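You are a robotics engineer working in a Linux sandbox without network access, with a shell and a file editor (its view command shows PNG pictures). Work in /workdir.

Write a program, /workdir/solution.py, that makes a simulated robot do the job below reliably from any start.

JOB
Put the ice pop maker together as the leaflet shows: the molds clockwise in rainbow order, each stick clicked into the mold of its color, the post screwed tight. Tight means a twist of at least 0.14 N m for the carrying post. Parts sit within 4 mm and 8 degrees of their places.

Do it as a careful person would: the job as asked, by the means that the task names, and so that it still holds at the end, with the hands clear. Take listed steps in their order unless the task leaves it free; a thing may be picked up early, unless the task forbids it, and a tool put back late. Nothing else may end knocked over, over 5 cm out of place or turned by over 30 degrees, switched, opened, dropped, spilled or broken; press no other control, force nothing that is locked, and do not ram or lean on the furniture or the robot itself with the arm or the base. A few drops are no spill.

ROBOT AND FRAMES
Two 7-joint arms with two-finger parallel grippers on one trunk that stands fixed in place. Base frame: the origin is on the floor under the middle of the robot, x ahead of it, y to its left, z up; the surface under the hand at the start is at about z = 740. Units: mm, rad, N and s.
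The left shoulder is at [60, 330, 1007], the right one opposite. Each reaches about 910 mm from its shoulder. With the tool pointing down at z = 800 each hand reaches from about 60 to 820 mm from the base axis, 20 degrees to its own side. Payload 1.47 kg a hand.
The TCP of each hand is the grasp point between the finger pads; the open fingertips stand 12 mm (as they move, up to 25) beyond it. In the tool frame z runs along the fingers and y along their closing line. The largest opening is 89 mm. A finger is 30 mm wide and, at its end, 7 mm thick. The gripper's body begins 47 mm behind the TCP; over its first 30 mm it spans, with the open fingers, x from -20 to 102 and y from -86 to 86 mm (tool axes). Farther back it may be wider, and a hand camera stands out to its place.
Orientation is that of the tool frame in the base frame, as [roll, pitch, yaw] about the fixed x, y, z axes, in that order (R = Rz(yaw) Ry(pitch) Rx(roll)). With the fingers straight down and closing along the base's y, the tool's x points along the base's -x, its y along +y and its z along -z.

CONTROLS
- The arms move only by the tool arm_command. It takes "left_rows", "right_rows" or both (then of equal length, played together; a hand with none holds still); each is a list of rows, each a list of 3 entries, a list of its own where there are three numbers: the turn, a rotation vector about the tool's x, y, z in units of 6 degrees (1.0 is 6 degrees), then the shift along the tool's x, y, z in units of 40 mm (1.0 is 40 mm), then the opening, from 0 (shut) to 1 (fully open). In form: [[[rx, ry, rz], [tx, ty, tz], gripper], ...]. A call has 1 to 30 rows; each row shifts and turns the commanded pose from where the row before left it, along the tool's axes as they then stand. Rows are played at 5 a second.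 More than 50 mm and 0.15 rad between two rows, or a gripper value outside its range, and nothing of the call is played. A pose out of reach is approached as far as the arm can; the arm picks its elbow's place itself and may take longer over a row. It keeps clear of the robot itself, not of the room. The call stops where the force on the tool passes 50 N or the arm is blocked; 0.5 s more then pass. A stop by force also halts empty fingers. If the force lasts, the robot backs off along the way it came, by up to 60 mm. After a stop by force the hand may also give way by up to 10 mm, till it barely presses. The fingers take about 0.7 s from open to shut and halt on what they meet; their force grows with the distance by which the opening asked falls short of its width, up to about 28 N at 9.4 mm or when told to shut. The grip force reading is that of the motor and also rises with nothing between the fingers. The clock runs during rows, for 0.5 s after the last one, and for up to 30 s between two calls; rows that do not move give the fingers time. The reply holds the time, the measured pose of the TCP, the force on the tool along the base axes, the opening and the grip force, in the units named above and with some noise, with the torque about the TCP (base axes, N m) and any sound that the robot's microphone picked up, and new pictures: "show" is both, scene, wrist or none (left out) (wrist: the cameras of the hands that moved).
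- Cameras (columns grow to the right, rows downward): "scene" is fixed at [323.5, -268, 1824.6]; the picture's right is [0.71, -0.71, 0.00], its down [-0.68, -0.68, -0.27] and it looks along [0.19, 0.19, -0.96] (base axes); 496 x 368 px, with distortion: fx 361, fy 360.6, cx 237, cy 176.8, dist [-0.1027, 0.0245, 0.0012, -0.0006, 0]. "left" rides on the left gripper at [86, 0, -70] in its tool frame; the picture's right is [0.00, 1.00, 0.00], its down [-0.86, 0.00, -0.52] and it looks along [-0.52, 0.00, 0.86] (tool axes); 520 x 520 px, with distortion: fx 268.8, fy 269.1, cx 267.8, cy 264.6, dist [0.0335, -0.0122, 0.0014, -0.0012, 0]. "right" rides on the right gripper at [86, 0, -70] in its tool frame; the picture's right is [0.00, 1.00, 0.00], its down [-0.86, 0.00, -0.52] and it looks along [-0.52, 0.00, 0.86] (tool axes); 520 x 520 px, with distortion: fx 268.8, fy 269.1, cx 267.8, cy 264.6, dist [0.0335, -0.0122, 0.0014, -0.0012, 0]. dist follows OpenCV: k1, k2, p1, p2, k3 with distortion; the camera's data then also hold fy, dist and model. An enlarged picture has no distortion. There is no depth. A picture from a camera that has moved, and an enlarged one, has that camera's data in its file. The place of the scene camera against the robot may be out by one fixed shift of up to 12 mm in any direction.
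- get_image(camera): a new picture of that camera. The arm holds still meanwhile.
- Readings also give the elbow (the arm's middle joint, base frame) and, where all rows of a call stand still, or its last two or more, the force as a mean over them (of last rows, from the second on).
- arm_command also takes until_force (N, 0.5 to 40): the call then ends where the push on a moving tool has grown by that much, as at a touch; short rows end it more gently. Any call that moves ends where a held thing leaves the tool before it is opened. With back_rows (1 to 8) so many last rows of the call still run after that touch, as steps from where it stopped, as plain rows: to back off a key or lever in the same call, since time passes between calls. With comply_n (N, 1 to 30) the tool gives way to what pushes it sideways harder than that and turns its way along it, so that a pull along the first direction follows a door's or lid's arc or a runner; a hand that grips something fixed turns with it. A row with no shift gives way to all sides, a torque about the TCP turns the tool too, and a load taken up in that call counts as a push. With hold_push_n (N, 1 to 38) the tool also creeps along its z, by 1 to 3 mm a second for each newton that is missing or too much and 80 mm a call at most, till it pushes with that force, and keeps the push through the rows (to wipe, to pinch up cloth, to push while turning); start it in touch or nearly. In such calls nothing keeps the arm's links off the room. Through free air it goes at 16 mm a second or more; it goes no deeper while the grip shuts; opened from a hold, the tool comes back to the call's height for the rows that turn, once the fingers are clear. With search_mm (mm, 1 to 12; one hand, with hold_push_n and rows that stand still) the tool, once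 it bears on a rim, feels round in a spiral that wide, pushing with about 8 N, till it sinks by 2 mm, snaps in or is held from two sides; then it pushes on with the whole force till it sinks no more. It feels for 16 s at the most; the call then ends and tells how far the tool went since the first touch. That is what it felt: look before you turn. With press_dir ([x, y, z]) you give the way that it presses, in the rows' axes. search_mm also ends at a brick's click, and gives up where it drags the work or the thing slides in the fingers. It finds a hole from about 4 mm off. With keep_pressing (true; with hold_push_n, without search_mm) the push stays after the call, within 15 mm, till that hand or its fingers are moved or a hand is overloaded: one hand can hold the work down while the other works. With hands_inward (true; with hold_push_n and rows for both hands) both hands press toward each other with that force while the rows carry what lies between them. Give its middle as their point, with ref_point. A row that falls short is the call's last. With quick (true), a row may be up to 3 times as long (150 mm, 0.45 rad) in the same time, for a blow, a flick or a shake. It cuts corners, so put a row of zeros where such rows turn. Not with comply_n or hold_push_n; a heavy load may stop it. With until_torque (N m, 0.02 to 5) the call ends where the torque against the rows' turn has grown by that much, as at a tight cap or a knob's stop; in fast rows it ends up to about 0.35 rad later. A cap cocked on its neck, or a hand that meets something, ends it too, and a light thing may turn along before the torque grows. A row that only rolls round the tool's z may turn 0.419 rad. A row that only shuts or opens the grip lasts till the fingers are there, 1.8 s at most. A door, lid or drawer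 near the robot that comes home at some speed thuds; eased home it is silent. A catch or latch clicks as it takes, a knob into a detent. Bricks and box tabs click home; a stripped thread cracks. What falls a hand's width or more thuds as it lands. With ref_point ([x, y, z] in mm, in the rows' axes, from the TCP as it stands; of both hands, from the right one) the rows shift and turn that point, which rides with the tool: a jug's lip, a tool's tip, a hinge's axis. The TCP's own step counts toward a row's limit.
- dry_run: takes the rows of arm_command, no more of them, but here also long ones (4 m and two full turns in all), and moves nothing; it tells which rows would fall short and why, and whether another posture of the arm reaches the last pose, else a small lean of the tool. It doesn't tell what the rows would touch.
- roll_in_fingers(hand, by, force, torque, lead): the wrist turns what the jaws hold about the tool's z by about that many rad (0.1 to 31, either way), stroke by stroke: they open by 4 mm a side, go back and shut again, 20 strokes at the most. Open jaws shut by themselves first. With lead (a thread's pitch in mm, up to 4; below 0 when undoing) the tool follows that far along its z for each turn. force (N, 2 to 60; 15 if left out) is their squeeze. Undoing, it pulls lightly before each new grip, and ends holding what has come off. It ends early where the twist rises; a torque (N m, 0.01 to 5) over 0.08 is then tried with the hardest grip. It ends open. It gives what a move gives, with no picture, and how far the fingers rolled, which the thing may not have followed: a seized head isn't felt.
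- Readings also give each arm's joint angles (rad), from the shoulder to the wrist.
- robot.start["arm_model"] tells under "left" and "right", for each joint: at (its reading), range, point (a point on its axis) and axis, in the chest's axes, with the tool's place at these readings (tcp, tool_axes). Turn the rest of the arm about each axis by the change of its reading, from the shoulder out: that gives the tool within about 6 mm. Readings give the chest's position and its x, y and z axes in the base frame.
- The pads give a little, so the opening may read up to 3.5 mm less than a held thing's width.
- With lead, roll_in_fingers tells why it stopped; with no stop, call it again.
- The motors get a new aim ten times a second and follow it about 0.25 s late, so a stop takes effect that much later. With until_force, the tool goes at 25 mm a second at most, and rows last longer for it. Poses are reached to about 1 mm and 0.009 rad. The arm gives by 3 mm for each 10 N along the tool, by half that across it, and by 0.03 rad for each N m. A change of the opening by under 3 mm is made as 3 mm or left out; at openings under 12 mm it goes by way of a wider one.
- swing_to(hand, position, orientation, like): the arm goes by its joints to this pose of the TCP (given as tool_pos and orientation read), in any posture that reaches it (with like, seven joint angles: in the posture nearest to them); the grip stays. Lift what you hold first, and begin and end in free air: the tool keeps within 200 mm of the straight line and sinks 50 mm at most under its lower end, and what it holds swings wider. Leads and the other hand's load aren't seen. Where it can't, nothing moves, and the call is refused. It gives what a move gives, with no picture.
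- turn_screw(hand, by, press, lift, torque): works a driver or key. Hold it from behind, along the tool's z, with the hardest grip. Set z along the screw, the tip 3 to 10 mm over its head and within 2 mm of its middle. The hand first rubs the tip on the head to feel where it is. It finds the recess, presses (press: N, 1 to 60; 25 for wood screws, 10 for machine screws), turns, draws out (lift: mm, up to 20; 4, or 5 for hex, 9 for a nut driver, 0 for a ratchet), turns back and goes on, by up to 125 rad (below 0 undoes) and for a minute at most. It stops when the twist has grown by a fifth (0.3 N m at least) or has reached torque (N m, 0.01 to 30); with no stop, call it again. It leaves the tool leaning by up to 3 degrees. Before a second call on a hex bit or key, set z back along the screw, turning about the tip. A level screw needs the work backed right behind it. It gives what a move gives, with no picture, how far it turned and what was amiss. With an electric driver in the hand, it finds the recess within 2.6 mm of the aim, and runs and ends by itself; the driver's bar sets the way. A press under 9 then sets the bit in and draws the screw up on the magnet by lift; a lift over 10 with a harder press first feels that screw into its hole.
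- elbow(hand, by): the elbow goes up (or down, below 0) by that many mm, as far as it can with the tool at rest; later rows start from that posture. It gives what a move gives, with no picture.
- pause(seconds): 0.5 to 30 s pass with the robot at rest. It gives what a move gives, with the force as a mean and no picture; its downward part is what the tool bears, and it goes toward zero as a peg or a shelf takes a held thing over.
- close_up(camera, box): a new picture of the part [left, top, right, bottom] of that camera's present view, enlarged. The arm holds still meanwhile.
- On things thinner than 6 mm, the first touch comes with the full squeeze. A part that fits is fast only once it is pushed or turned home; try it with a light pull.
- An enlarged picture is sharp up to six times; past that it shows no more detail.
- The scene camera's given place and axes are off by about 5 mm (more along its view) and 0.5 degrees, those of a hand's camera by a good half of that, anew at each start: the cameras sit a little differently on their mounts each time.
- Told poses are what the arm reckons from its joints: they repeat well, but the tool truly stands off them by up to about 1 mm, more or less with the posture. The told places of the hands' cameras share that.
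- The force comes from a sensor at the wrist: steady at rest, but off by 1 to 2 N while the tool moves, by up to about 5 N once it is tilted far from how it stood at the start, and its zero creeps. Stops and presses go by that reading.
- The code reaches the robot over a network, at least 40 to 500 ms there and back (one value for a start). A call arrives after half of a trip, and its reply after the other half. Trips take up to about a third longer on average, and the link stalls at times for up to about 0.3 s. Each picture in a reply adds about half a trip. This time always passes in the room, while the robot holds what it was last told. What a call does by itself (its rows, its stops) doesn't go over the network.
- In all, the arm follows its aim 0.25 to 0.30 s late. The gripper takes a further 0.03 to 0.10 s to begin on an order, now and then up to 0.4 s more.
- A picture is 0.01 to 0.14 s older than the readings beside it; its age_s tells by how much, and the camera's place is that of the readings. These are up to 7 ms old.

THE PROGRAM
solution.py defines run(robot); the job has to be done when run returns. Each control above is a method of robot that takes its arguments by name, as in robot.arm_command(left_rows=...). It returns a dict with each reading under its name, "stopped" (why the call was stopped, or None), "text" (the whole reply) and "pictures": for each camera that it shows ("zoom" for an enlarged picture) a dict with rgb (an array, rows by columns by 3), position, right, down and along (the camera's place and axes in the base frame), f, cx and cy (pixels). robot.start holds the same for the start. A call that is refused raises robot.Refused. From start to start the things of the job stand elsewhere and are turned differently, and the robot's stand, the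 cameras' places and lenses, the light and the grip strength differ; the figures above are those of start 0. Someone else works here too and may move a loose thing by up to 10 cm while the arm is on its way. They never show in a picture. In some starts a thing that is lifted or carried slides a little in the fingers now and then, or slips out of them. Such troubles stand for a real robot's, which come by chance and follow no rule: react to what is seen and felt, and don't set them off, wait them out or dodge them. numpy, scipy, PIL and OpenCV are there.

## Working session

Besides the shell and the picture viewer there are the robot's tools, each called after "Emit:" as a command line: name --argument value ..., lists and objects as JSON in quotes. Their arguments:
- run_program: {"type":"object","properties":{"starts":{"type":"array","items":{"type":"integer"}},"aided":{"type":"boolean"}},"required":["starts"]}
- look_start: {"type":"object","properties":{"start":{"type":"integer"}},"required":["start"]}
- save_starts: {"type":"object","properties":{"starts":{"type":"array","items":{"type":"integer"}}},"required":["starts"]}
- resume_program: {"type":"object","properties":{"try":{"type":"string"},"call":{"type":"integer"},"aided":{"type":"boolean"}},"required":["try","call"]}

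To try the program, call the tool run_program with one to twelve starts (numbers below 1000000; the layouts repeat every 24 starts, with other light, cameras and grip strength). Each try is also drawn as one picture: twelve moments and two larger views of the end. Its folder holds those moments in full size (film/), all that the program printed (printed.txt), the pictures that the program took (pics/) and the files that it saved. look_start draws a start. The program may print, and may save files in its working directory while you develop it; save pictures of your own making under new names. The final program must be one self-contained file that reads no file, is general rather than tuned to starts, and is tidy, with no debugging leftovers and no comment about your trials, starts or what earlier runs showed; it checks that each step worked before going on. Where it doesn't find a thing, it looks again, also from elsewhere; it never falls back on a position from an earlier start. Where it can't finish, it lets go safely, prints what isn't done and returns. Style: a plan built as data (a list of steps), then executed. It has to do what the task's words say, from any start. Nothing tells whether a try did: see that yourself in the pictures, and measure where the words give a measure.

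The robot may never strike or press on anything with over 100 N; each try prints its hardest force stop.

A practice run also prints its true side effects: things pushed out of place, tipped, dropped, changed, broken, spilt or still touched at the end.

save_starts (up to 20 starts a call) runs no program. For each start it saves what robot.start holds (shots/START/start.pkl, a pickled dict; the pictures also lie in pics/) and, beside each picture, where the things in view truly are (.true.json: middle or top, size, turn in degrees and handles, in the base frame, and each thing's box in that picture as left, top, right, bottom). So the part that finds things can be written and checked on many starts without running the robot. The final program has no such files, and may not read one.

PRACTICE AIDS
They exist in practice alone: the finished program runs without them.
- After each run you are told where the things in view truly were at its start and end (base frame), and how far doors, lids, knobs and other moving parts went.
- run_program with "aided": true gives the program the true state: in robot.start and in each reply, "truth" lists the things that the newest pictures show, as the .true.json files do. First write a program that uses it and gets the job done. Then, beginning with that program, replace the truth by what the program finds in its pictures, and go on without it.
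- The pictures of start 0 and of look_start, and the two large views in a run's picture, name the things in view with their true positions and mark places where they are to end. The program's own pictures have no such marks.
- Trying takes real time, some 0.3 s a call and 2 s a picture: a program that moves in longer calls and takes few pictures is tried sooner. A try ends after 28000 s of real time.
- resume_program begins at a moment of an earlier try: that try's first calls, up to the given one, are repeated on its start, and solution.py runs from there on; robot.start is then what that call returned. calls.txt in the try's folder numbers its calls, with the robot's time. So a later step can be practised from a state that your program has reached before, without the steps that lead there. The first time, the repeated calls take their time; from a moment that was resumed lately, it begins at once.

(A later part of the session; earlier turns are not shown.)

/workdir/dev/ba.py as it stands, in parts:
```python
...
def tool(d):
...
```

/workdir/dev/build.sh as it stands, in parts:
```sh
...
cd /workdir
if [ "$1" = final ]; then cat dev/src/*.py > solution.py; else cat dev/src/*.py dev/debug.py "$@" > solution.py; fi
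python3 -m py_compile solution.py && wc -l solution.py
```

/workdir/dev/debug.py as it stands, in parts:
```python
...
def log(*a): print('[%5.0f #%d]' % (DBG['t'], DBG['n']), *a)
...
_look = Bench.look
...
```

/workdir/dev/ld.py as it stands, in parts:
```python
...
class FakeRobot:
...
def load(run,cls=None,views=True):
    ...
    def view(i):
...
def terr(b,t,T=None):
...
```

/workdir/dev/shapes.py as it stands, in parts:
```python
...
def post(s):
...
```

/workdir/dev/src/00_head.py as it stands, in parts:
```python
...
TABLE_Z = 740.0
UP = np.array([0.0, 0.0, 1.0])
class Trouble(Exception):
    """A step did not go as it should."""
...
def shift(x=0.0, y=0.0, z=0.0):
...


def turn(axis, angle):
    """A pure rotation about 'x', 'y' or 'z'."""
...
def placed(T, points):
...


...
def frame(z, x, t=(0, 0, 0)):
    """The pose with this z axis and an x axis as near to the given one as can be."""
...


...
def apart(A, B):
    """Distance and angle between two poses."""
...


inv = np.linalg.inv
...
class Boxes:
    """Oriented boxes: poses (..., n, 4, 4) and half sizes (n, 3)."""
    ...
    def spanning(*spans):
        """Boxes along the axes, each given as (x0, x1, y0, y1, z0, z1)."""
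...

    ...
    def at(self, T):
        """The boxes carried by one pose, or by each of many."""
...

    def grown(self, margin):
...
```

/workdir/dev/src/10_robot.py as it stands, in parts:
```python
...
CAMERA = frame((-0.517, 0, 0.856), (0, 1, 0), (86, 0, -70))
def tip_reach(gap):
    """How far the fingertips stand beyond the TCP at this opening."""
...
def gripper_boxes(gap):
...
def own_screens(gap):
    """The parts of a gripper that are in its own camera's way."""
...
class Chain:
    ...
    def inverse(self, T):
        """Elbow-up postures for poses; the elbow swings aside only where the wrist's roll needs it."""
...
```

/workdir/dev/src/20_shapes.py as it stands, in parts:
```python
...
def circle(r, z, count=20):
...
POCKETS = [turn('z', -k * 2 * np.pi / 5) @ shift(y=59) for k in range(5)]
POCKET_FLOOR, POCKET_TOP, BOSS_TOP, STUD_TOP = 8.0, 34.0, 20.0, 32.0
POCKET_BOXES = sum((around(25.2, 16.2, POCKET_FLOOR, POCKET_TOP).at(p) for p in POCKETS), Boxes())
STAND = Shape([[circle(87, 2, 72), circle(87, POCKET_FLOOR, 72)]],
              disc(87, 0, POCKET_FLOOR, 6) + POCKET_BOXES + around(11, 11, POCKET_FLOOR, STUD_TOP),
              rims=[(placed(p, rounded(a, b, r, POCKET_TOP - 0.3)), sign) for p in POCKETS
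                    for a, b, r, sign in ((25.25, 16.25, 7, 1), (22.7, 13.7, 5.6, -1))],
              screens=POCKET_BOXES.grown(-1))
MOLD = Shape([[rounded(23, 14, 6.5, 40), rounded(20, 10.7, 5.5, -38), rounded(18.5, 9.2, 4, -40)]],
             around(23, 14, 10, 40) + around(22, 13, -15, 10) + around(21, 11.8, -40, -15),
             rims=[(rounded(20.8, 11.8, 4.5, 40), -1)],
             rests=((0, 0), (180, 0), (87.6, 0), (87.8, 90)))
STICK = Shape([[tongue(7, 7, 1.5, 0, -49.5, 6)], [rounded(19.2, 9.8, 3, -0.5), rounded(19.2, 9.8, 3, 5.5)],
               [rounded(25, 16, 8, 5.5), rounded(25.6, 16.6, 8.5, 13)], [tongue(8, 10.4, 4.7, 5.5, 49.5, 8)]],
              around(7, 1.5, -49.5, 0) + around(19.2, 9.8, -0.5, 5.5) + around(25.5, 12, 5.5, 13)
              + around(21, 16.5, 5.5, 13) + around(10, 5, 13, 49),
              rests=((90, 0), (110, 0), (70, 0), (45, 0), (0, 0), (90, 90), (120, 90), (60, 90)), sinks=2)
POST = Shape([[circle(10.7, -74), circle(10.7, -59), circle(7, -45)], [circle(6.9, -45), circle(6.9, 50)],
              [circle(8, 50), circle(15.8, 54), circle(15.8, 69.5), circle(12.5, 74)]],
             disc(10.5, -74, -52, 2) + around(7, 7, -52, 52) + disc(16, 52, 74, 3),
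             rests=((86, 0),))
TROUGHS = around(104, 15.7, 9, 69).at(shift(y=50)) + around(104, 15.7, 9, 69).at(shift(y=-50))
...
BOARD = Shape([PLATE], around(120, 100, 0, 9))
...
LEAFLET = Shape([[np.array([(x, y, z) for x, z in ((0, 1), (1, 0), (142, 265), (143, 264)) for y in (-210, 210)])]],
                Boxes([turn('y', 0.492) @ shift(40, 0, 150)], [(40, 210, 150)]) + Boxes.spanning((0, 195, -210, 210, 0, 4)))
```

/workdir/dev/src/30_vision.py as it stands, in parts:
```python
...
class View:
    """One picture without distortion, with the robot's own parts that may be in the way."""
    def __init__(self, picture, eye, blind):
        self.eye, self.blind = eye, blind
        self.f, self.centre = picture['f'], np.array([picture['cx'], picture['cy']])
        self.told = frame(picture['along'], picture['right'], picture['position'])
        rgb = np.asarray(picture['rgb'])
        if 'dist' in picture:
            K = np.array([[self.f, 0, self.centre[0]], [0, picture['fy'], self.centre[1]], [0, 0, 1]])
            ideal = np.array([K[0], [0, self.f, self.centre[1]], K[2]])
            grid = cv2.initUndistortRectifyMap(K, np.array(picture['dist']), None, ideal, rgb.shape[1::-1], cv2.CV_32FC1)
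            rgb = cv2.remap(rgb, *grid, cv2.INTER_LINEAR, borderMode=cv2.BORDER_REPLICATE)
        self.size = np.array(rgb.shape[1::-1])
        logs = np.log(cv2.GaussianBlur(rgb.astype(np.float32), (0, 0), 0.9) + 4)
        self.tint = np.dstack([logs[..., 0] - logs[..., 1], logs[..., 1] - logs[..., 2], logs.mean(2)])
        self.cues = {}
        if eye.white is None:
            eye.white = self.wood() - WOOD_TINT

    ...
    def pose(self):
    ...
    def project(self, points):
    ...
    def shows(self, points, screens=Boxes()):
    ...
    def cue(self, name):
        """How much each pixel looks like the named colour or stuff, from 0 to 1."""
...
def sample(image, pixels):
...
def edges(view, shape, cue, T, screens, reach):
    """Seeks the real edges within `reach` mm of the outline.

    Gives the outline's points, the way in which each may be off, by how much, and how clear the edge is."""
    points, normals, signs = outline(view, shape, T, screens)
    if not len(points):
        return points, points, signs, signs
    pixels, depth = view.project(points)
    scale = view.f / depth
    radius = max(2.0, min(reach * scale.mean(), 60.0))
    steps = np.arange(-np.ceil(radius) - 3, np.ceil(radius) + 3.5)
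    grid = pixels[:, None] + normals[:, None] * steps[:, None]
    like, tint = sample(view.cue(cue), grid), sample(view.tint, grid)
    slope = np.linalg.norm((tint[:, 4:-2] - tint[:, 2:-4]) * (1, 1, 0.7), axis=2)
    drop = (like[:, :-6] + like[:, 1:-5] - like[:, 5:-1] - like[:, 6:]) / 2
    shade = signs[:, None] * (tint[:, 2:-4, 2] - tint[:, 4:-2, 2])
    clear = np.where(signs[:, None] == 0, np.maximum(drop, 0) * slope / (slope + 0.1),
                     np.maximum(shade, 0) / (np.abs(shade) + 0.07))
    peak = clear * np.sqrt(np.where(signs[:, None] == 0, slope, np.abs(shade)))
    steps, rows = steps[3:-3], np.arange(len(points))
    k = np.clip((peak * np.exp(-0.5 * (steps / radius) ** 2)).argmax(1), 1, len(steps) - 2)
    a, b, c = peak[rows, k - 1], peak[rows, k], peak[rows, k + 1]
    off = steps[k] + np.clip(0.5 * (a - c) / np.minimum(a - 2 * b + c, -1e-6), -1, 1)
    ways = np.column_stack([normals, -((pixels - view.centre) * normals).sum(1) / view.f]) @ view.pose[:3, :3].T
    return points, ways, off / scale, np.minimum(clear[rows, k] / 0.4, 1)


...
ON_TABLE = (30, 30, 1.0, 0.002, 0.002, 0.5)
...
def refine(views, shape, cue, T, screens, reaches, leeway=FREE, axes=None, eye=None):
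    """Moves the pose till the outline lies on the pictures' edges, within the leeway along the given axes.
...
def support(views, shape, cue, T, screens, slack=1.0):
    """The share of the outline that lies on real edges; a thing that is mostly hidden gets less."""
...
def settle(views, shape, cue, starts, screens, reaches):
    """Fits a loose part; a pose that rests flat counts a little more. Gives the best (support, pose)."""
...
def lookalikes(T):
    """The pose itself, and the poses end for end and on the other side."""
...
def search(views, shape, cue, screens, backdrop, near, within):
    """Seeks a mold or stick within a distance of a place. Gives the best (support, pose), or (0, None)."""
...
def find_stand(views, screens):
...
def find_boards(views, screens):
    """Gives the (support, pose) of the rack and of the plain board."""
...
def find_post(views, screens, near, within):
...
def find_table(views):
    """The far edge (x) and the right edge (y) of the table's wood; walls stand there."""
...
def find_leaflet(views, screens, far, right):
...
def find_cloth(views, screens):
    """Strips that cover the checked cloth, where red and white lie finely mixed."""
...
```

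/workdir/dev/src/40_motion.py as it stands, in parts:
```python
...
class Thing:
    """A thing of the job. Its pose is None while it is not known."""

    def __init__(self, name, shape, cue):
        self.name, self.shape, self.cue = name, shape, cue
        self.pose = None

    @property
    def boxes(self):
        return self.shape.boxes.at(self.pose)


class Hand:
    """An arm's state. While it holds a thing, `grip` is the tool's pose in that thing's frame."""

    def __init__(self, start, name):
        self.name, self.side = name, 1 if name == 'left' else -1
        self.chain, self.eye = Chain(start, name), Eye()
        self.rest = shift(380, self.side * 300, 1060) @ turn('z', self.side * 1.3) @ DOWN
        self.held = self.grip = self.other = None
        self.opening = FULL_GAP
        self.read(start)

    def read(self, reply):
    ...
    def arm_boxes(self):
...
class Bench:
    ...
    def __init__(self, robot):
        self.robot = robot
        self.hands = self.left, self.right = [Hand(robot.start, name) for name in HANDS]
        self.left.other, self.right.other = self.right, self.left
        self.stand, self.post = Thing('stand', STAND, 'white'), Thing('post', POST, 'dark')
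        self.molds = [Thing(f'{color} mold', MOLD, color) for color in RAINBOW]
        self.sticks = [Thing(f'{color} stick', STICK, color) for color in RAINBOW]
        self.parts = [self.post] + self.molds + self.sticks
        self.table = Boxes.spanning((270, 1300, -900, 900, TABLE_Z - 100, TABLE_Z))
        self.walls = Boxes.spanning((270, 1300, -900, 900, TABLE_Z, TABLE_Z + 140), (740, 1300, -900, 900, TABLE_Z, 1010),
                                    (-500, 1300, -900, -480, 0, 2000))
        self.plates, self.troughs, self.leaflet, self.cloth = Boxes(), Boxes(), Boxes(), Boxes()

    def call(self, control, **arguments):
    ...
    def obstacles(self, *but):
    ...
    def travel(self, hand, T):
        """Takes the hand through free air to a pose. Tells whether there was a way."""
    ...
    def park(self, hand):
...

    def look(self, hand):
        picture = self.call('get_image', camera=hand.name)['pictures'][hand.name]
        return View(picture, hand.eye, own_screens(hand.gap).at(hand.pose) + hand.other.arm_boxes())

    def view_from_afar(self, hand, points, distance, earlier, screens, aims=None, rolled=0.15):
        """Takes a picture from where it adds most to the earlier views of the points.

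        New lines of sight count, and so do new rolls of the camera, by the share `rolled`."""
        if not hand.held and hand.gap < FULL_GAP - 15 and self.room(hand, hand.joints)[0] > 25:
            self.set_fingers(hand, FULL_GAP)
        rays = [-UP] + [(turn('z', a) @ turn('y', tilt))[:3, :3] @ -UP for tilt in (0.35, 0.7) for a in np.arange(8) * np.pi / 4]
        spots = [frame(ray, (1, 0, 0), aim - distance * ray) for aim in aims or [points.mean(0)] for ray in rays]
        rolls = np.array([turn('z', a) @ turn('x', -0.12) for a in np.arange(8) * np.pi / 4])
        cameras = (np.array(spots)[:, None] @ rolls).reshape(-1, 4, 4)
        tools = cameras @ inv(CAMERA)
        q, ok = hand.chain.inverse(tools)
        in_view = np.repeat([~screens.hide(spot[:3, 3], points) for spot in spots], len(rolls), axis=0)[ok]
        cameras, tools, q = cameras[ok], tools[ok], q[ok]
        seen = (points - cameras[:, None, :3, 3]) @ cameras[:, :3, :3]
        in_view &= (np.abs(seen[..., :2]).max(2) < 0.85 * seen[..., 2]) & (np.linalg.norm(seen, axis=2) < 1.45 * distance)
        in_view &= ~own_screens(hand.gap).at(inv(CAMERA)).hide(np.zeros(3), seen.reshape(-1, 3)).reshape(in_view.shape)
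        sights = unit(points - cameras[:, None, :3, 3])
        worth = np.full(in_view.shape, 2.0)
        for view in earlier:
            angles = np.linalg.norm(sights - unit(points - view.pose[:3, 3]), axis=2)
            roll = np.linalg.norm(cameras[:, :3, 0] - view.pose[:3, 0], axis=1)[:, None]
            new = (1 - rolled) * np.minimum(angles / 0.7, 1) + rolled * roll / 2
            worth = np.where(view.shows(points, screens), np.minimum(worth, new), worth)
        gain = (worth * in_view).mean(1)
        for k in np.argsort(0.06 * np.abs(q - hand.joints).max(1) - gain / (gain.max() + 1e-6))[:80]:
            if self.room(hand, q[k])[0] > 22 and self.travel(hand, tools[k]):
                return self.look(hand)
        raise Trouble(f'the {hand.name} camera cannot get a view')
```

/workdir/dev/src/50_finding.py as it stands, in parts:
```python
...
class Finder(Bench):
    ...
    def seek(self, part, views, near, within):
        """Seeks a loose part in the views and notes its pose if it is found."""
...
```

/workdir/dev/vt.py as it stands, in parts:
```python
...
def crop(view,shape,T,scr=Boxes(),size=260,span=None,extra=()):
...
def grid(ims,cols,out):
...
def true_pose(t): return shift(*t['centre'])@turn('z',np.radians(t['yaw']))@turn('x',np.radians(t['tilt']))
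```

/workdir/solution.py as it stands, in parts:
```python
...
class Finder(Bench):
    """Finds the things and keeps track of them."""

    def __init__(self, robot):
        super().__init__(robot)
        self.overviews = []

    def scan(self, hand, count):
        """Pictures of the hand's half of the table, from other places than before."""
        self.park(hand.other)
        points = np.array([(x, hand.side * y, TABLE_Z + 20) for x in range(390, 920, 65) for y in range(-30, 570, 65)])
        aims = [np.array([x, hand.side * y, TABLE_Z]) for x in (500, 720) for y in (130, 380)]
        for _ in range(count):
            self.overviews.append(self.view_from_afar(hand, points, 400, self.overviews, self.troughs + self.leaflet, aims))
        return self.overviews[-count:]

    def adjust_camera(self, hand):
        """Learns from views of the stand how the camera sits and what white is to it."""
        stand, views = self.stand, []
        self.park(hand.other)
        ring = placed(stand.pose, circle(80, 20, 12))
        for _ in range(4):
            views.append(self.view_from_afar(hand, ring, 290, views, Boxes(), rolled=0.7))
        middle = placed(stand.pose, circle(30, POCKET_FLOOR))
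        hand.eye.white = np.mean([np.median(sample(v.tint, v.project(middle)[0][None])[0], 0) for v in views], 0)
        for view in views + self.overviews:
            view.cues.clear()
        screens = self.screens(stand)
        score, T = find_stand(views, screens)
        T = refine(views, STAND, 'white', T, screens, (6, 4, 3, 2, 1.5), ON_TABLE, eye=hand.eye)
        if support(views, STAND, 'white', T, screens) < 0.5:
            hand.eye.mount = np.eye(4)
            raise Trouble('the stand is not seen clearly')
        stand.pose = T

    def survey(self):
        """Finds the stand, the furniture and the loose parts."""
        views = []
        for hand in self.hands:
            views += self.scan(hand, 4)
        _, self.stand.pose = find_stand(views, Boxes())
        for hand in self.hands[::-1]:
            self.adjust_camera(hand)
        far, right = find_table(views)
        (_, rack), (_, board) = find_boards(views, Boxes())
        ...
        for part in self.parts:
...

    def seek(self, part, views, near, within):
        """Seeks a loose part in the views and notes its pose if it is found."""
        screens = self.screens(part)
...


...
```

View /workdir/v/a.png

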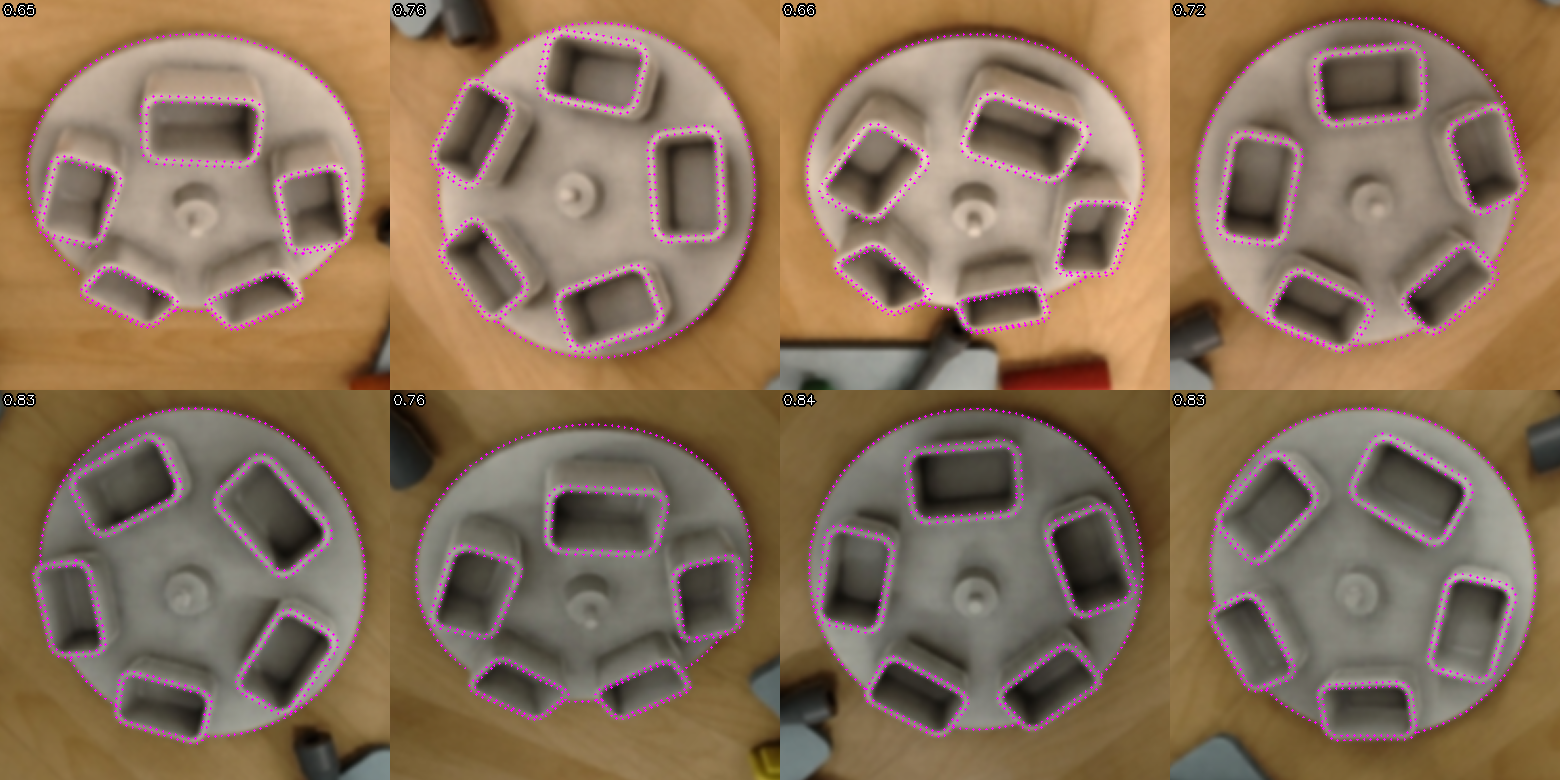

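```bash
cd /workdir && python3 - <<'EOF'
p='dev/src/30_vision.py'; s=open(p).read()
s=s.replace("""        logs = np.log(cv2.GaussianBlur(rgb.astype(np.float32), (0, 0), 0.9) + 4)
""","""        self.smooth = cv2.GaussianBlur(rgb.astype(np.float32), (0, 0), 0.9) + 4
        logs = np.log(self.smooth)
""")
a=s.index("    like, tint = sample(view.cue(cue), grid)"); b=s.index("    steps, rows = steps[3:-3]")
s=s[:a]+"""    like, rgb = sample(view.cue(cue), grid), sample(view.smooth, grid)
    change, level = rgb[:, 2:-4] - rgb[:, 4:-2], rgb[:, 3:-3].mean(2)
    shade = change.mean(2)
    slope = np.where(signs[:, None] == 0, np.linalg.norm(change - 0.6 * shade[..., None], axis=2) * 1.3,
                     np.maximum(signs[:, None] * shade, 0))
    drop = np.maximum(like[:, :-6] + like[:, 1:-5] - like[:, 5:-1] - like[:, 6:], 0) / 2
    clear = np.where(signs[:, None] == 0, drop, 1) * slope / (slope + 0.08 * level)
    peak = np.where(signs[:, None] == 0, np.minimum(drop / 0.4, 1), 1) * slope
"""+s[b:]
open(p,'w').write(s)
EOF
cat > dev/t4.py <<'EOF'
exec(open('dev/ld.py').read())
b=load('008_start3'); V=[b.view(i) for i in range(16)]
for h,W in ((b.right,V[8:12]),(b.left,V[12:])):
    b.stand.pose=refine(W, STAND, 'white', b.stand.pose, Boxes(), (6, 4, 3, 2, 1.5), ON_TABLE, eye=h.eye)
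    print(h.eye.mount[:3,3], Rot.from_matrix(h.eye.mount[:3,:3]).as_rotvec()*57.3, terr(b,b.stand))
for t in b.parts: print(t.name,'%.2f'%b.seek(t,V[:8],b.stand.pose[:3,3],1000),terr(b,t))
ims=[]
for v in V[4:8]+V[8:12]:
    T=true_pose(b.truth['orange stick']) if 0 else shift(*b.truth['orange stick']['centre'])
    c=crop(v,STICK,T,size=260,span=130); w=View.__new__(View); w.__dict__=dict(v.__dict__); w.tint=np.dstack([v.cue('orange')*0]*2+[np.log(4+200*v.cue('orange'))])
    ims+=[c,crop(w,STICK,T,size=260,span=130)]
grid(ims[:8],8,'v/a.png')
EOF
python3 dev/t4.py
```

```text
[ 0.1 -2.7 -0.3] [ 0.2  0.  -0.1] [ 0.8  1.2 -1.1]
[-0.4 -0.6 -1.9] [-0.   0.1 -0. ] [ 0.4  0.8 -0.2]
post 0.59 [ 1.4  0.2 -2.3]
red mold 0.80 [ 1.2  1.2 -0.4]
orange mold 0.72 [ 1.1  0.8 -1.3]
yellow mold 0.82 [ 0.2  1.  -1.2]
green mold 0.78 [ 0.8  0.8 -1.6]
blue mold 0.78 [ 0.6  1.2 -0.7]
red stick 0.75 [-0.4  0.4 -2.5]
orange stick 0.28 None
yellow stick 0.73 [ 0.1  0.6 -1.2]
green stick 0.72 [ 1.3  0.5 -0.8]
blue stick 0.77 [ 1.5  0.2 -3.7]
```

View /workdir/v/a.png

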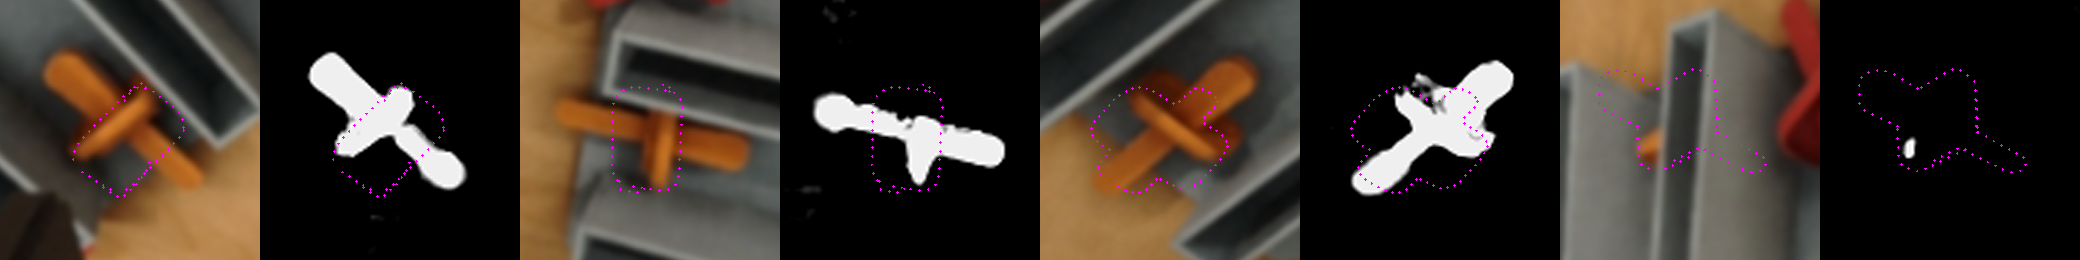

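```bash
cd /workdir && python3 - <<'EOF'
p='dev/src/40_motion.py'; s=open(p).read()
a=s.index("    def look(self, hand):"); b=s.index("    def view_from_afar")
s=s[:a]+'''    def look(self, hand, focus=None):
        """A picture of the hand's camera; with points to focus on, an enlarged one of these."""
        if focus is None:
            picture = self.call('get_image', camera=hand.name)['pictures'][hand.name]
        else:
            lens = self.robot.start['pictures'][hand.name]
            seen = placed(inv(hand.pose @ CAMERA), focus)
            pixels = (lens['cx'], lens['cy']) + lens['f'] * seen[:, :2] / np.maximum(seen[:, 2:], 30)
            full = len(lens['rgb'])
            size = int(np.clip(np.ptp(pixels, axis=0).max() + 40, full / 4, full))
            corner = np.clip((pixels.min(0) + pixels.max(0) - size) / 2, 0, full - size).astype(int).tolist()
            picture = self.call('close_up', camera=hand.name, box=corner + [c + size for c in corner])['pictures']['zoom']
        return View(picture, hand.eye, own_screens(hand.gap).at(hand.pose) + hand.other.arm_boxes().grown(1.5))

'''+s[b:]
s=s.replace('''    def view_from_afar(self, hand, points, distance, earlier, screens, aims=None, rolled=0.15):
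        """Takes a picture from where it adds most to the earlier views of the points.
''','''    def go_to_view(self, hand, points, distance, earlier, screens, aims=None, rolled=0.15):
        """Takes the camera to where it adds most to the earlier views of the points.
''')
s=s.replace("""self.travel(hand, tools[k]):
                return self.look(hand)
""","""self.travel(hand, tools[k]):
                return
""")
s=s.replace("""        return self.shape.boxes.at(self.pose)
""","""        return self.shape.boxes.at(self.pose)

    @property
    def points(self):
        return placed(self.pose, self.shape.points[::5])
""")
s=s.replace("""        self.name, self.shape, self.cue = name, shape, cue
        self.pose = None
""","""        self.name, self.shape, self.cue = name, shape, cue
        self.pose = self.seat = None
        self.seated = False
""")
s=s.replace('''"""A thing of the job. Its pose is None while it is not known."""''','''"""A thing of the job. Its pose is None while it is not known; its seat is its place in the stand's frame."""''')
s=s.replace("""        self.parts = [self.post] + self.molds + self.sticks
""","""        self.parts = [self.post] + self.molds + self.sticks
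        self.post.seat = shift(z=BOSS_TOP + 74)
        for mold, stick, pocket in zip(self.molds, self.sticks, POCKETS):
            mold.seat = pocket @ shift(z=POCKET_FLOOR + 40)
            stick.seat = mold.seat @ STICK_IN_MOLD
""")
s=s.replace("self.held = self.grip = self.other = None","self.held = self.grip = self.width = self.other = None")
open(p,'w').write(s)
p='dev/src/20_shapes.py'; s=open(p).read()
s=s.replace("POCKET_BOXES = ","STICK_IN_MOLD = shift(z=34.5)\nPOCKET_BOXES = ",1)
open(p,'w').write(s)
p='dev/debug.py'; s=open(p).read()
s=s.replace("def look(self, hand):\n    v = _look(self, hand)","def look(self, hand, focus=None):\n    v = _look(self, hand, focus)")
open(p,'w').write(s)
EOF
cat > dev/src/50_finding.py <<'EOF'


# ---------------------------------------------------------------- finding the things

class Finder(Bench):
    """Finds the things and keeps track of them."""

    def __init__(self, robot):
        super().__init__(robot)
        self.overviews = []

    def scan(self, hand, count):
        """Pictures of the hand's half of the table, from other places than before."""
        self.park(hand.other)
        points = np.array([(x, hand.side * y, TABLE_Z + 20) for x in range(390, 920, 65) for y in range(-30, 570, 65)])
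        aims = [np.array([x, hand.side * y, TABLE_Z]) for x in (500, 720) for y in (130, 380)]
        for _ in range(count):
            self.go_to_view(hand, points, 400, self.overviews[-8:], self.troughs + self.leaflet, aims)
            self.overviews.append(self.look(hand))
        return self.overviews[-count:]

    def adjust_camera(self, hand):
        """Learns from views of the stand how the camera sits and what white is to it."""
        stand, views = self.stand, []
        self.park(hand.other)
        ring = placed(stand.pose, circle(95, 20, 12))
        for _ in range(4):
            self.go_to_view(hand, ring, 290, views, Boxes(), rolled=0.7)
            views.append(self.look(hand, ring))
        middle = placed(stand.pose, circle(30, POCKET_FLOOR))
        hand.eye.white = np.mean([np.median(sample(v.tint, v.project(middle)[0][None])[0], 0) for v in views], 0)
        for view in views + self.overviews:
            view.cues.clear()
        screens = self.screens(stand)
        score, T = find_stand(views, screens)
        T = refine(views, STAND, 'white', T, screens, (6, 4, 3, 2, 1.5), ON_TABLE, eye=hand.eye)
        if support(views, STAND, 'white', T, screens) < 0.5:
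            hand.eye.mount = np.eye(4)
            raise Trouble('the stand is not seen clearly')
        self.note_stand(max((T @ turn('z', k * 2 * np.pi / 5) for k in range(5)), key=lambda S: S[0, 1]))

    def survey(self):
        """Finds the stand, the furniture and the loose parts."""
        views = []
        for hand in self.hands:
            views += self.scan(hand, 4)
        _, self.stand.pose = find_stand(views, Boxes())
        for hand in self.hands[::-1]:
            self.adjust_camera(hand)
        far, right = find_table(views)
        (_, rack), (_, board) = find_boards(views, Boxes())
        self.plates, self.troughs = BOARD.boxes.at(rack) + BOARD.boxes.at(board), TROUGHS.at(rack)
        score, leaflet = find_leaflet(views, self.stand.boxes.grown(6), far, right)
        self.leaflet = LEAFLET.boxes.at(leaflet)
        self.cloth = find_cloth(views, self.leaflet)
        self.walls = Boxes.spanning((far, far + 100, -900, 900, 0, 2000), (-500, 1300, right - 100, right, 0, 2000))
        for part in self.parts:
            self.seek(part, views, self.stand.pose[:3, 3], 1000)

    def note_stand(self, T):
        self.stand.pose = T
        for part in self.parts:
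            if part.seated:
                part.pose = T @ part.seat

    def seek(self, part, views, near, within):
        """Seeks a loose part in the views and notes its pose if it is found."""
        screens = self.screens(part)
        if part is self.post:
            score, T = find_post(views, screens, near, within)
        else:
            score, T = search(views, part.shape, part.cue, screens, self.leaflet, near, within)
        if score > 0.3:
            part.pose = T
        return score > 0.3

    def shown(self, thing, view):
        """How well a view bears out the pose that is noted for a thing."""
        return support([view], thing.shape, thing.cue, thing.pose, self.screens(thing), 2.0)

    def notice_changes(self, view):
        """Follows the loose parts that should be in plain sight, but have been moved."""
        for part in self.parts:
            if part.pose is not None and not part.seated and part not in (self.left.held, self.right.held):
                if view.shows(part.points, self.screens(part)).mean() > 0.7 and self.shown(part, view) < 0.2:
                    self.seek(part, [view], part.pose[:3, 3], 140)

    def rediscover(self, part):
        """Seeks a part all over the table, first on the side where it belongs."""
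        hand = self.right if part in self.sticks else self.left
        for hand in (hand, hand.other):
            if self.seek(part, self.scan(hand, 3), self.stand.pose[:3, 3], 1000):
                return
        raise Trouble(f'the {part.name} is not to be seen')

    def nearer_hand(self, thing):
        return self.left if thing.pose[1, 3] > 0 else self.right

    def locate(self, part):
        """Looks at a loose part from near by till two views agree on its pose, and gives these."""
        views = []
        for _ in range(6):
            if part.pose is None:
                self.rediscover(part)
            hand, screens = self.nearer_hand(part), self.screens(part)
            self.park(hand.other)
            self.go_to_view(hand, part.points, 235, views, screens)
            views.append(self.look(hand, placed(shift(*part.pose[:3, 3]), circle(0.7 * part.shape.span, 0, 8))))
            starts = lookalikes(part.pose)[:1 if len(views) == 1 else 2 if part is self.post else 3]
            score, T = settle(views, part.shape, part.cue, starts, screens, (8, 5, 3, 2, 1.5))
            if score > 0.35:
                part.pose = T
                good = [view for view in views if self.shown(part, view) > 0.35]
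                if len(good) > 1:
                    return good
            else:
                views = [self.look(hand)]
                if not self.seek(part, views, part.pose[:3, 3], 160):
                    part.pose, views = None, []
        raise Trouble(f'the {part.name} is not seen clearly')

    def follow_stand(self, views):
        """Fits the stand anew near where it was. Tells whether it is still about there."""
        screens = self.screens(self.stand)
        T = refine(views, STAND, 'white', self.stand.pose, screens, (7, 4, 2, 1.5), (10, 10, 0.1, 0.0005, 0.0005, 0.2))
        there = support(views, STAND, 'white', T, screens) > 0.4
        if there:
            self.note_stand(T)
        return there

    def locate_stand(self, hand):
        """Looks at the stand with an empty hand; if it was moved, finds it and tells its pockets by their molds."""
        views = []
        for _ in range(5):
            ring = placed(self.stand.pose, circle(95, 30, 12))
            self.go_to_view(hand, ring, 300, views, self.clutter(self.stand, *self.parts))
            views.append(self.look(hand, ring))
            if self.follow_stand(views):
                return views
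            views = [self.look(hand)]
            score, T = find_stand(views, self.troughs + self.leaflet)
            molds = [mold for mold in self.molds if mold.seated]
            def likeness(S):
                return sum(support(views, MOLD, m.cue, S @ m.seat, Boxes(), 4.0) for m in molds) - 0.01 * apart(S, self.stand.pose)[1]
            if score > 0.25:
                self.note_stand(max((T @ turn('z', k * 2 * np.pi / 5) for k in range(5)), key=likeness))
        raise Trouble('the stand is not seen clearly')

    def measure_grip(self, hand, views):
        """Fits the held part's pose in the fingers, where it may have slid or swung."""
        part, pads = hand.held, hand.pose @ shift(z=tip_reach(hand.width) - 12)
        screens, leeway = self.screens(part), (8, 1, 8, 0.05, 0.25, 0.15)
        for slips in ([np.eye(4)], [shift(x, 0, z) @ turn('y', a) for x, z in ((0, 0), (9, 0), (-9, 0), (0, 9))
                                    for a in (0, 0.2, -0.2, 0.5, -0.5)]):
            poses = [refine(views, part.shape, part.cue, pads @ slip @ inv(pads) @ part.pose, screens, (8, 5, 3, 2, 1.5, 1),
                            leeway, pads) for slip in slips]
            scores = [support(views, part.shape, part.cue, T, screens) for T in poses]
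            if max(scores) > 0.55:
                break
        if max(scores) < 0.25:
            raise Trouble(f'the {part.name} is not seen in the {hand.name} hand')
        part.pose = poses[np.argmax(scores)]
        hand.grip = inv(part.pose) @ hand.pose
        return max(scores)
EOF
cat > dev/src/60_grips.py <<'EOF'


# ---------------------------------------------------------------- ways to hold a thing

class Grip:
    """The tool's pose in a thing's frame, the width between the pads, how poor the hold is, and how far
    from the thing each open finger passes."""

    def __init__(self, tool, width, cost=0.0, play=7.0):
        self.tool, self.width, self.cost, self.play = tool, width, cost, play

    @property
    def opening(self):
        return max(self.width + 2 * self.play, 13)

    def but(self, cost, play=None):
        return Grip(self.tool, self.width, self.cost + cost, play or self.play)


def clearance(grips, poses, boxes, opened=True, enough=12.0):
    """The gripper's least gap to some boxes, for each grip and its list of tool poses (n, m, 4, 4)."""
    sizes = np.array([grip.opening if opened else grip.width for grip in grips])
    gaps = np.zeros(len(grips))
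    for size in np.unique(sizes):
        placings = gripper_boxes(size).at(poses[sizes == size].reshape(-1, 4, 4))
        gaps[sizes == size] = placings.gap(boxes, enough).reshape(-1, poses.shape[1]).min(1)
    return gaps


def tools_of(grips):
    return np.reshape([grip.tool for grip in grips], (-1, 1, 4, 4))


BACK = 70.0
WAY_IN = np.array([shift(z=-back) for back in (0, 22, 46, BACK)])
WAY_UP = np.array([shift(z=up) for up in (25, 50, 75)])
ALL_ROUND = np.arange(-18, 18) * np.pi / 18


def grips_at(spot, width, cost, leans=ALL_ROUND, depths=(7, 12)):
    """Grips that close along a spot's x axis. With no lean they come from its z; the tips reach `depth` beyond it."""
    return [Grip(spot @ turn('z', side) @ turn('y', np.pi + lean) @ shift(z=depth - tip_reach(width)), width,
                 cost + 0.2 * max(12 - depth, 0))
            for side in (np.pi / 2, -np.pi / 2) for lean in leans for depth in depths]


def spot(z, spin=0.0):
    return shift(z=z) @ turn('z', spin)


def free_of(shape, grips):
    """The grips in which only the pads touch the shape."""
    snug = [grip.but(0, 2.0) for grip in grips]
    gaps = np.minimum(clearance(snug, tools_of(grips), shape.boxes, enough=2), clearance(grips, tools_of(grips) @ WAY_IN, shape.boxes, enough=2))
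    return [grip for grip, gap in zip(grips, gaps) if gap > 0.8]


def joined(lists):
    return list(itertools.chain.from_iterable(lists))


ACROSS = np.pi / 2
GRIPS = {
    MOLD: joined(grips_at(spot(z), 43.6 + z / 14, 0) + grips_at(spot(z, ACROSS), 25.6 + z / 13, 0.3) for z in (32, 12, -8, -27)),
    STICK: joined(grips_at(spot(z, spin), width, cost + 8 * abs(spin)) for spin in (0, 0.25, -0.25)
                  for z, width, cost in ((-23, 14, 0), (-33, 14, 0.4), (36, 20.5, 0.4)))
    + grips_at(spot(9), 51, 1) + grips_at(spot(2), 51, 1, (ACROSS, -ACROSS)) + grips_at(spot(9, ACROSS), 33, 2)
    + grips_at(spot(-26, ACROSS), 3, 1.5) + grips_at(spot(34, ACROSS), 9.4, 1),
    POST: joined(grips_at(spot(z, spin), width, cost, ALL_ROUND[(np.abs(np.sin(ALL_ROUND)) > 0.7)])
                 for spin in ALL_ROUND[:18] for z, width, cost in ((-25, 14, 1), (0, 14, 0), (22, 14, 0), (62, 31.6, 2))),
    STAND: joined(grips_at(pocket @ shift(z=27), 50.5, 0, np.linspace(-0.8, 0.8, 9), (7, 10)) for pocket in POCKETS)}
TOP_GRIPS = {
    MOLD: grips_at(spot(32), 46, 0, (0, 0.1, 0.2, 0.3, -0.1, -0.2, -0.3), (8, 13)),
    STICK: grips_at(spot(36), 20.5, 0, (0,), (20,)) + grips_at(spot(36), 20.5, 1, (0, 0.15, -0.15), (14,)),
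    POST: joined(grips_at(spot(62, spin), 31.6, 0, (0,), (12,)) for spin in ALL_ROUND[:18:2])}
GRIPS = {shape: free_of(shape, grips + TOP_GRIPS.get(shape, [])) for shape, grips in GRIPS.items()}
TWINS = {MOLD: (0, np.pi), STICK: (0, np.pi), POST: ALL_ROUND[::3]}
MOST_LEAN = {MOLD: 0.45, STICK: 0.3, POST: 0.2}
HOVER = {MOLD: 70.0, STICK: 65.0, POST: 45.0}


class Planner(Finder):
    """Chooses how to pick a part up, whether to pass it from hand to hand, and how to set it in."""

    def reachable(self, hand, poses, things):
        """Which lists of poses (n, m, 4, 4) the arm reaches in one posture, with its links clear of the things."""
        q, ok = hand.chain.inverse(poses)
        ok &= hand.chain.links(q).gap(things, 15) > 8
        steady = np.ptp(q.reshape(len(poses), -1, 7), axis=1).max(1) < 1.0
        return ok.reshape(len(poses), -1).all(1) & steady

    def picks(self, hand, thing, extra=Boxes()):
        """The grips by which the hand can take a thing where it is, the best first."""
        tilts = np.arccos(-(thing.pose @ tools_of(GRIPS[thing.shape]))[:, 0, 2, 2].clip(-1, 1))
        grips = [grip.but(3 * tilt ** 2 + cost, play) for grip, tilt in zip(GRIPS[thing.shape], tilts) if tilt < 1.05
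                 for play, cost in ((7.0, 0), (3.5, 2))]
        clutter = self.clutter(thing) + self.walls + extra
        tests = (
            lambda g, T: (clearance(g, T, self.table + self.plates, False), 1.2, 4, 0.8),
            lambda g, T: (clearance(g, T @ WAY_IN, clutter), 1.0, 9, 0.8),
            lambda g, T: (clearance(g, WAY_UP @ T, clutter, False), 0.0, 4, 0.3),
            lambda g, T: (clearance(g, T, self.cloth), -99, 6, 0.3),
            lambda g, T: (1.0 * self.reachable(hand, np.hstack([T, T @ WAY_IN[-1], WAY_UP[-1] @ T]), clutter + self.table), 0.5, 0, 0))
        for test in tests:
            if grips:
                gaps, least, wanted, price = test(grips, thing.pose @ tools_of(grips))
                grips = [grip.but(price * max(wanted - gap, 0)) for grip, gap in zip(grips, gaps) if gap > least]
        return sorted(grips, key=lambda grip: grip.cost)

    def settings(self, hand, part, grips):
        """For each grip in which the hand can set the part in: the grip with its cost, and the seat's turn."""
        options = [(grip.but(0, 4.0), spin) for grip in grips for spin in TWINS[part.shape]
                   if -grip.tool[2, 2] > np.cos(MOST_LEAN[part.shape])]
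        if not options:
            return []
        grips = [grip for grip, _ in options]
        tools = np.array([[self.stand.pose @ part.seat @ turn('z', spin) @ grip.tool] for grip, spin in options])
        clutter, hover = self.clutter(part), shift(z=HOVER[part.shape])
        gaps = clearance(grips, np.hstack([tools, tools @ WAY_IN[1:], WAY_UP[:2] @ tools]), clutter)
        ok = self.reachable(hand, np.hstack([tools, hover @ tools]), clutter + self.walls) & (gaps > 1.0)
        found = [(grip.but(0.6 * max(9 - gap, 0) + 12 * (1 - grip.tool[2, 2] ** 2), 6.0), spin)
                 for (grip, spin), gap, good in zip(options, gaps, ok) if good]
        return sorted(found, key=lambda option: option[0].cost)

    def passes(self, giving, grips):
        """The grips that the other hand can take while one holds the part, the best first."""
        if not grips:
            return []
        shut, opened = (gripper_boxes(gap).at(giving.tool) for gap in (giving.width, giving.width + 12))
        leaving = sum((gripper_boxes(giving.width + 12).at(giving.tool @ back) for back in WAY_IN[1:3]), opened)
        gaps = np.minimum(clearance(grips, tools_of(grips) @ WAY_IN, shut), clearance(grips, tools_of(grips), leaving, False))
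        return sorted((grip.but(0.5 * max(10 - gap, 0)) for grip, gap in zip(grips, gaps) if gap > 3), key=lambda grip: grip.cost)

    def meeting(self, hand, part, giving, taking):
        """A pose of the part, low over the table, in which one hand can pass it to the other. None if there is none."""
        a, b = giving.tool[:3, 2], taking.tool[:3, 2]
        middle = frame(a + b + 0.01 * taking.tool[:3, 0], hand.side * (a - b) + 1e-6, (giving.tool + taking.tool)[:3, 3] / 2)
        options = [(abs(pitch - 0.3) + abs(roll) + abs(yaw) + (z - 880) / 60 + abs(y) / 300 + abs(x - 470) / 150,
                    shift(x, y, z) @ turn('z', yaw) @ turn('y', -pitch) @ turn('x', roll) @ frame(-UP, (0, -1, 0)) @ inv(middle))
                   for x in (430, 500, 570) for y in (-130, 0, 130) for z in (880, 940, 1000) for pitch in (0, 0.45, 0.9, 1.35)
                   for roll, yaw in ((0, 0), (0.35, 0), (-0.35, 0), (0, 0.4), (0, -0.4))]
        poses = np.array([H for _, H in sorted(options, key=lambda option: option[0])])
        things = self.obstacles(part) + self.cloth
        for batch in np.array_split(poses, 9):
            for arm, grip in ((hand, giving), (hand.other, taking)):
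                tools = batch[:, None] @ grip.tool @ WAY_IN[[0, -1]]
                if len(batch):
                    batch = batch[(clearance([grip] * len(batch), tools, things, enough=30) > 25) & self.reachable(arm, tools, things)]
            for H in batch[part.shape.boxes.at(batch).gap(things) > 25] if len(batch) else ():
                links = [arm.chain.links(arm.chain.inverse(H @ grip.tool)[0]) for arm, grip in ((hand, giving), (hand.other, taking))]
                if links[0].gap(Boxes(links[1].poses[0], links[1].halves), 60)[0] > 50:
                    return H
        return None

    def route(self, hand, part, giving, passes, endings):
        """The way on from a hold with at most so many passes: its cost, and the next grip and meeting if any."""
        direct = self.settings(hand, part, [Grip(giving.tool, giving.width)])
        if direct:
            return direct[0][0].cost, None
        if hand.other not in endings:
            endings[hand.other] = [grip for grip, _ in self.settings(hand.other, part, TOP_GRIPS[part.shape])]
        for taking in self.passes(giving, endings[hand.other])[:4] if passes else ():
            H = self.meeting(hand, part, giving, taking)
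            if H is not None:
                return 6 + taking.cost, (taking, H)
        if passes > 1:
            sideways = [g for g in GRIPS[part.shape] if g.tool[2, 3] < 5 and abs(g.tool[2, 2]) < 0.4 or g.tool[2, 2] > 0.6]
            for taking in self.passes(giving, sideways)[:12]:
                cost, _ = self.route(hand.other, part, taking, 1, endings)
                H = self.meeting(hand, part, giving, taking) if cost < np.inf else None
                if H is not None:
                    return 8 + taking.cost + cost, (taking, H)
        return np.inf, None

    def choose_pick(self, part):
        """The hand and grip with which the part gets into its seat most easily."""
        options = sorted(((grip, hand) for hand in self.hands for grip in self.picks(hand, part)), key=lambda o: o[0].cost)
        best, endings = (np.inf, None, None), {}
        for hand in self.hands:
            for grip, _ in self.settings(hand, part, [grip for grip, owner in options if owner is hand])[:1]:
                pick = next(g for g, owner in options if g.tool is grip.tool and owner is hand)
                best = min(best, (grip.cost + 2 * (hand is not self.nearer_hand(part)), hand, pick), key=lambda o: o[0])
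        for passes, least, tries in ((1, 6, 60), (2, 14, 6)):
            for grip, hand in options[:tries]:
                if grip.cost + least + 1 < best[0]:
                    cost = grip.cost + self.route(hand, part, grip, passes, endings)[0]
                    best = min(best, (cost + 2 * (hand is not self.nearer_hand(part)), hand, grip), key=lambda o: o[0])
        if best[1] is None:
            raise Trouble(f'there is no way to take the {part.name}')
        return best[1:]
EOF
cat > dev/t5.py <<'EOF'
exec(open('dev/ld.py').read())
t0=time.time(); print({len(g) for g in GRIPS.values()})
def desc(g): return 'w%.0f play%.0f cost%.1f z%.0f lean%.0f'%(g.width,g.play,g.cost,(g.tool@shift(z=tip_reach(g.width)-10))[2,3],np.degrees(np.arccos(-g.tool[2,2])))
b=load(sys.argv[1],Planner); b.note_stand(b.stand.pose)
for p in b.parts:
    if p.pose is None: continue
    t0=time.time()
    try:
        h,g=b.choose_pick(p); c,nx=b.route(h,p,g,2,{})
        print(p.name,h.name,desc(g),'tilt%.0f'%np.degrees(np.arccos(-(p.pose@g.tool)[2,2])),'route %.1f'%c,*((desc(nx[0]),nx[1][:3,3]) if nx else ()),'t%.1f'%(time.time()-t0))
    except Trouble as e: print(e,len(b.picks(b.nearer_hand(p),p)))
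    p.seated=True; b.note_stand(b.stand.pose)
EOF
time python3 dev/t5.py 008_start3
```

```text
{1272, 748, 120, 1406}
there is no way to take the post 0
red mold left w43 play7 cost1.9 z-8 lean90 tilt2 route 6.7 w46 play6 cost0.7 z29 lean11 [ 430.  -119.   865.1] t0.5
orange mold left w46 play4 cost2.0 z29 lean6 tilt6 route 1.7 t0.6
yellow mold left w46 play7 cost0.0 z29 lean6 tilt6 route 1.7 t0.7
green mold left w46 play7 cost0.0 z29 lean6 tilt6 route 1.7 t0.6
blue mold left w46 play7 cost0.0 z29 lean6 tilt6 route 1.7 t0.7
red stick right w20 play7 cost1.5 z37 lean80 tilt10 route 14.0 w14 play7 cost0.0 z-21 lean180 [430.    6.9 934.3] t2.2
yellow stick right w20 play7 cost1.4 z36 lean90 tilt0 route 14.0 w14 play7 cost0.0 z-21 lean180 [ 430.  -121.8  876.3] t1.9
green stick right w20 play7 cost0.1 z26 lean0 tilt12 route 0.0 t0.5
blue stick right w14 play7 cost2.1 z-34 lean110 tilt27 route 6.0 w20 play6 cost0.0 z26 lean0 [ 430.  -123.6  874.4] t0.5
real	0m9.424s
user	0m9.357s
sys	0m0.135s
```

```bash
cd /workdir && cat > dev/t6.py <<'EOF'
exec(open('dev/ld.py').read())
def desc(g): return 'w%.0f play%.0f cost%.1f z%.0f lean%.0f'%(g.width,g.play,g.cost,(g.tool@shift(z=tip_reach(g.width)-10))[2,3],np.degrees(np.arccos(-g.tool[2,2])))
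b=load(sys.argv[1],Planner); b.note_stand(b.stand.pose)
p=b.post; print(p.pose, len(GRIPS[POST]), set(g.width for g in GRIPS[POST]))
p=b.by['yellow stick']; P=b.picks(b.right,p); print(len(P)); 
for g in [g for g in P if g.width==14][:4]: print(desc(g), [desc(x) for x in b.passes(g,TOP_GRIPS[STICK])][:2], b.route(b.right,p,g,1,{})[0])
print(len([g for g in GRIPS[STICK] if g.width==14]))
EOF
python3 dev/t6.py 008_start3
```

```text
[[ -0.9  -0.1   0.4 550.4]
 [  0.5  -0.1   0.9 174.6]
 [ -0.    1.    0.1 756. ]
 [  0.    0.    0.    1. ]] 1406 {14, 31.6}
18
568
```

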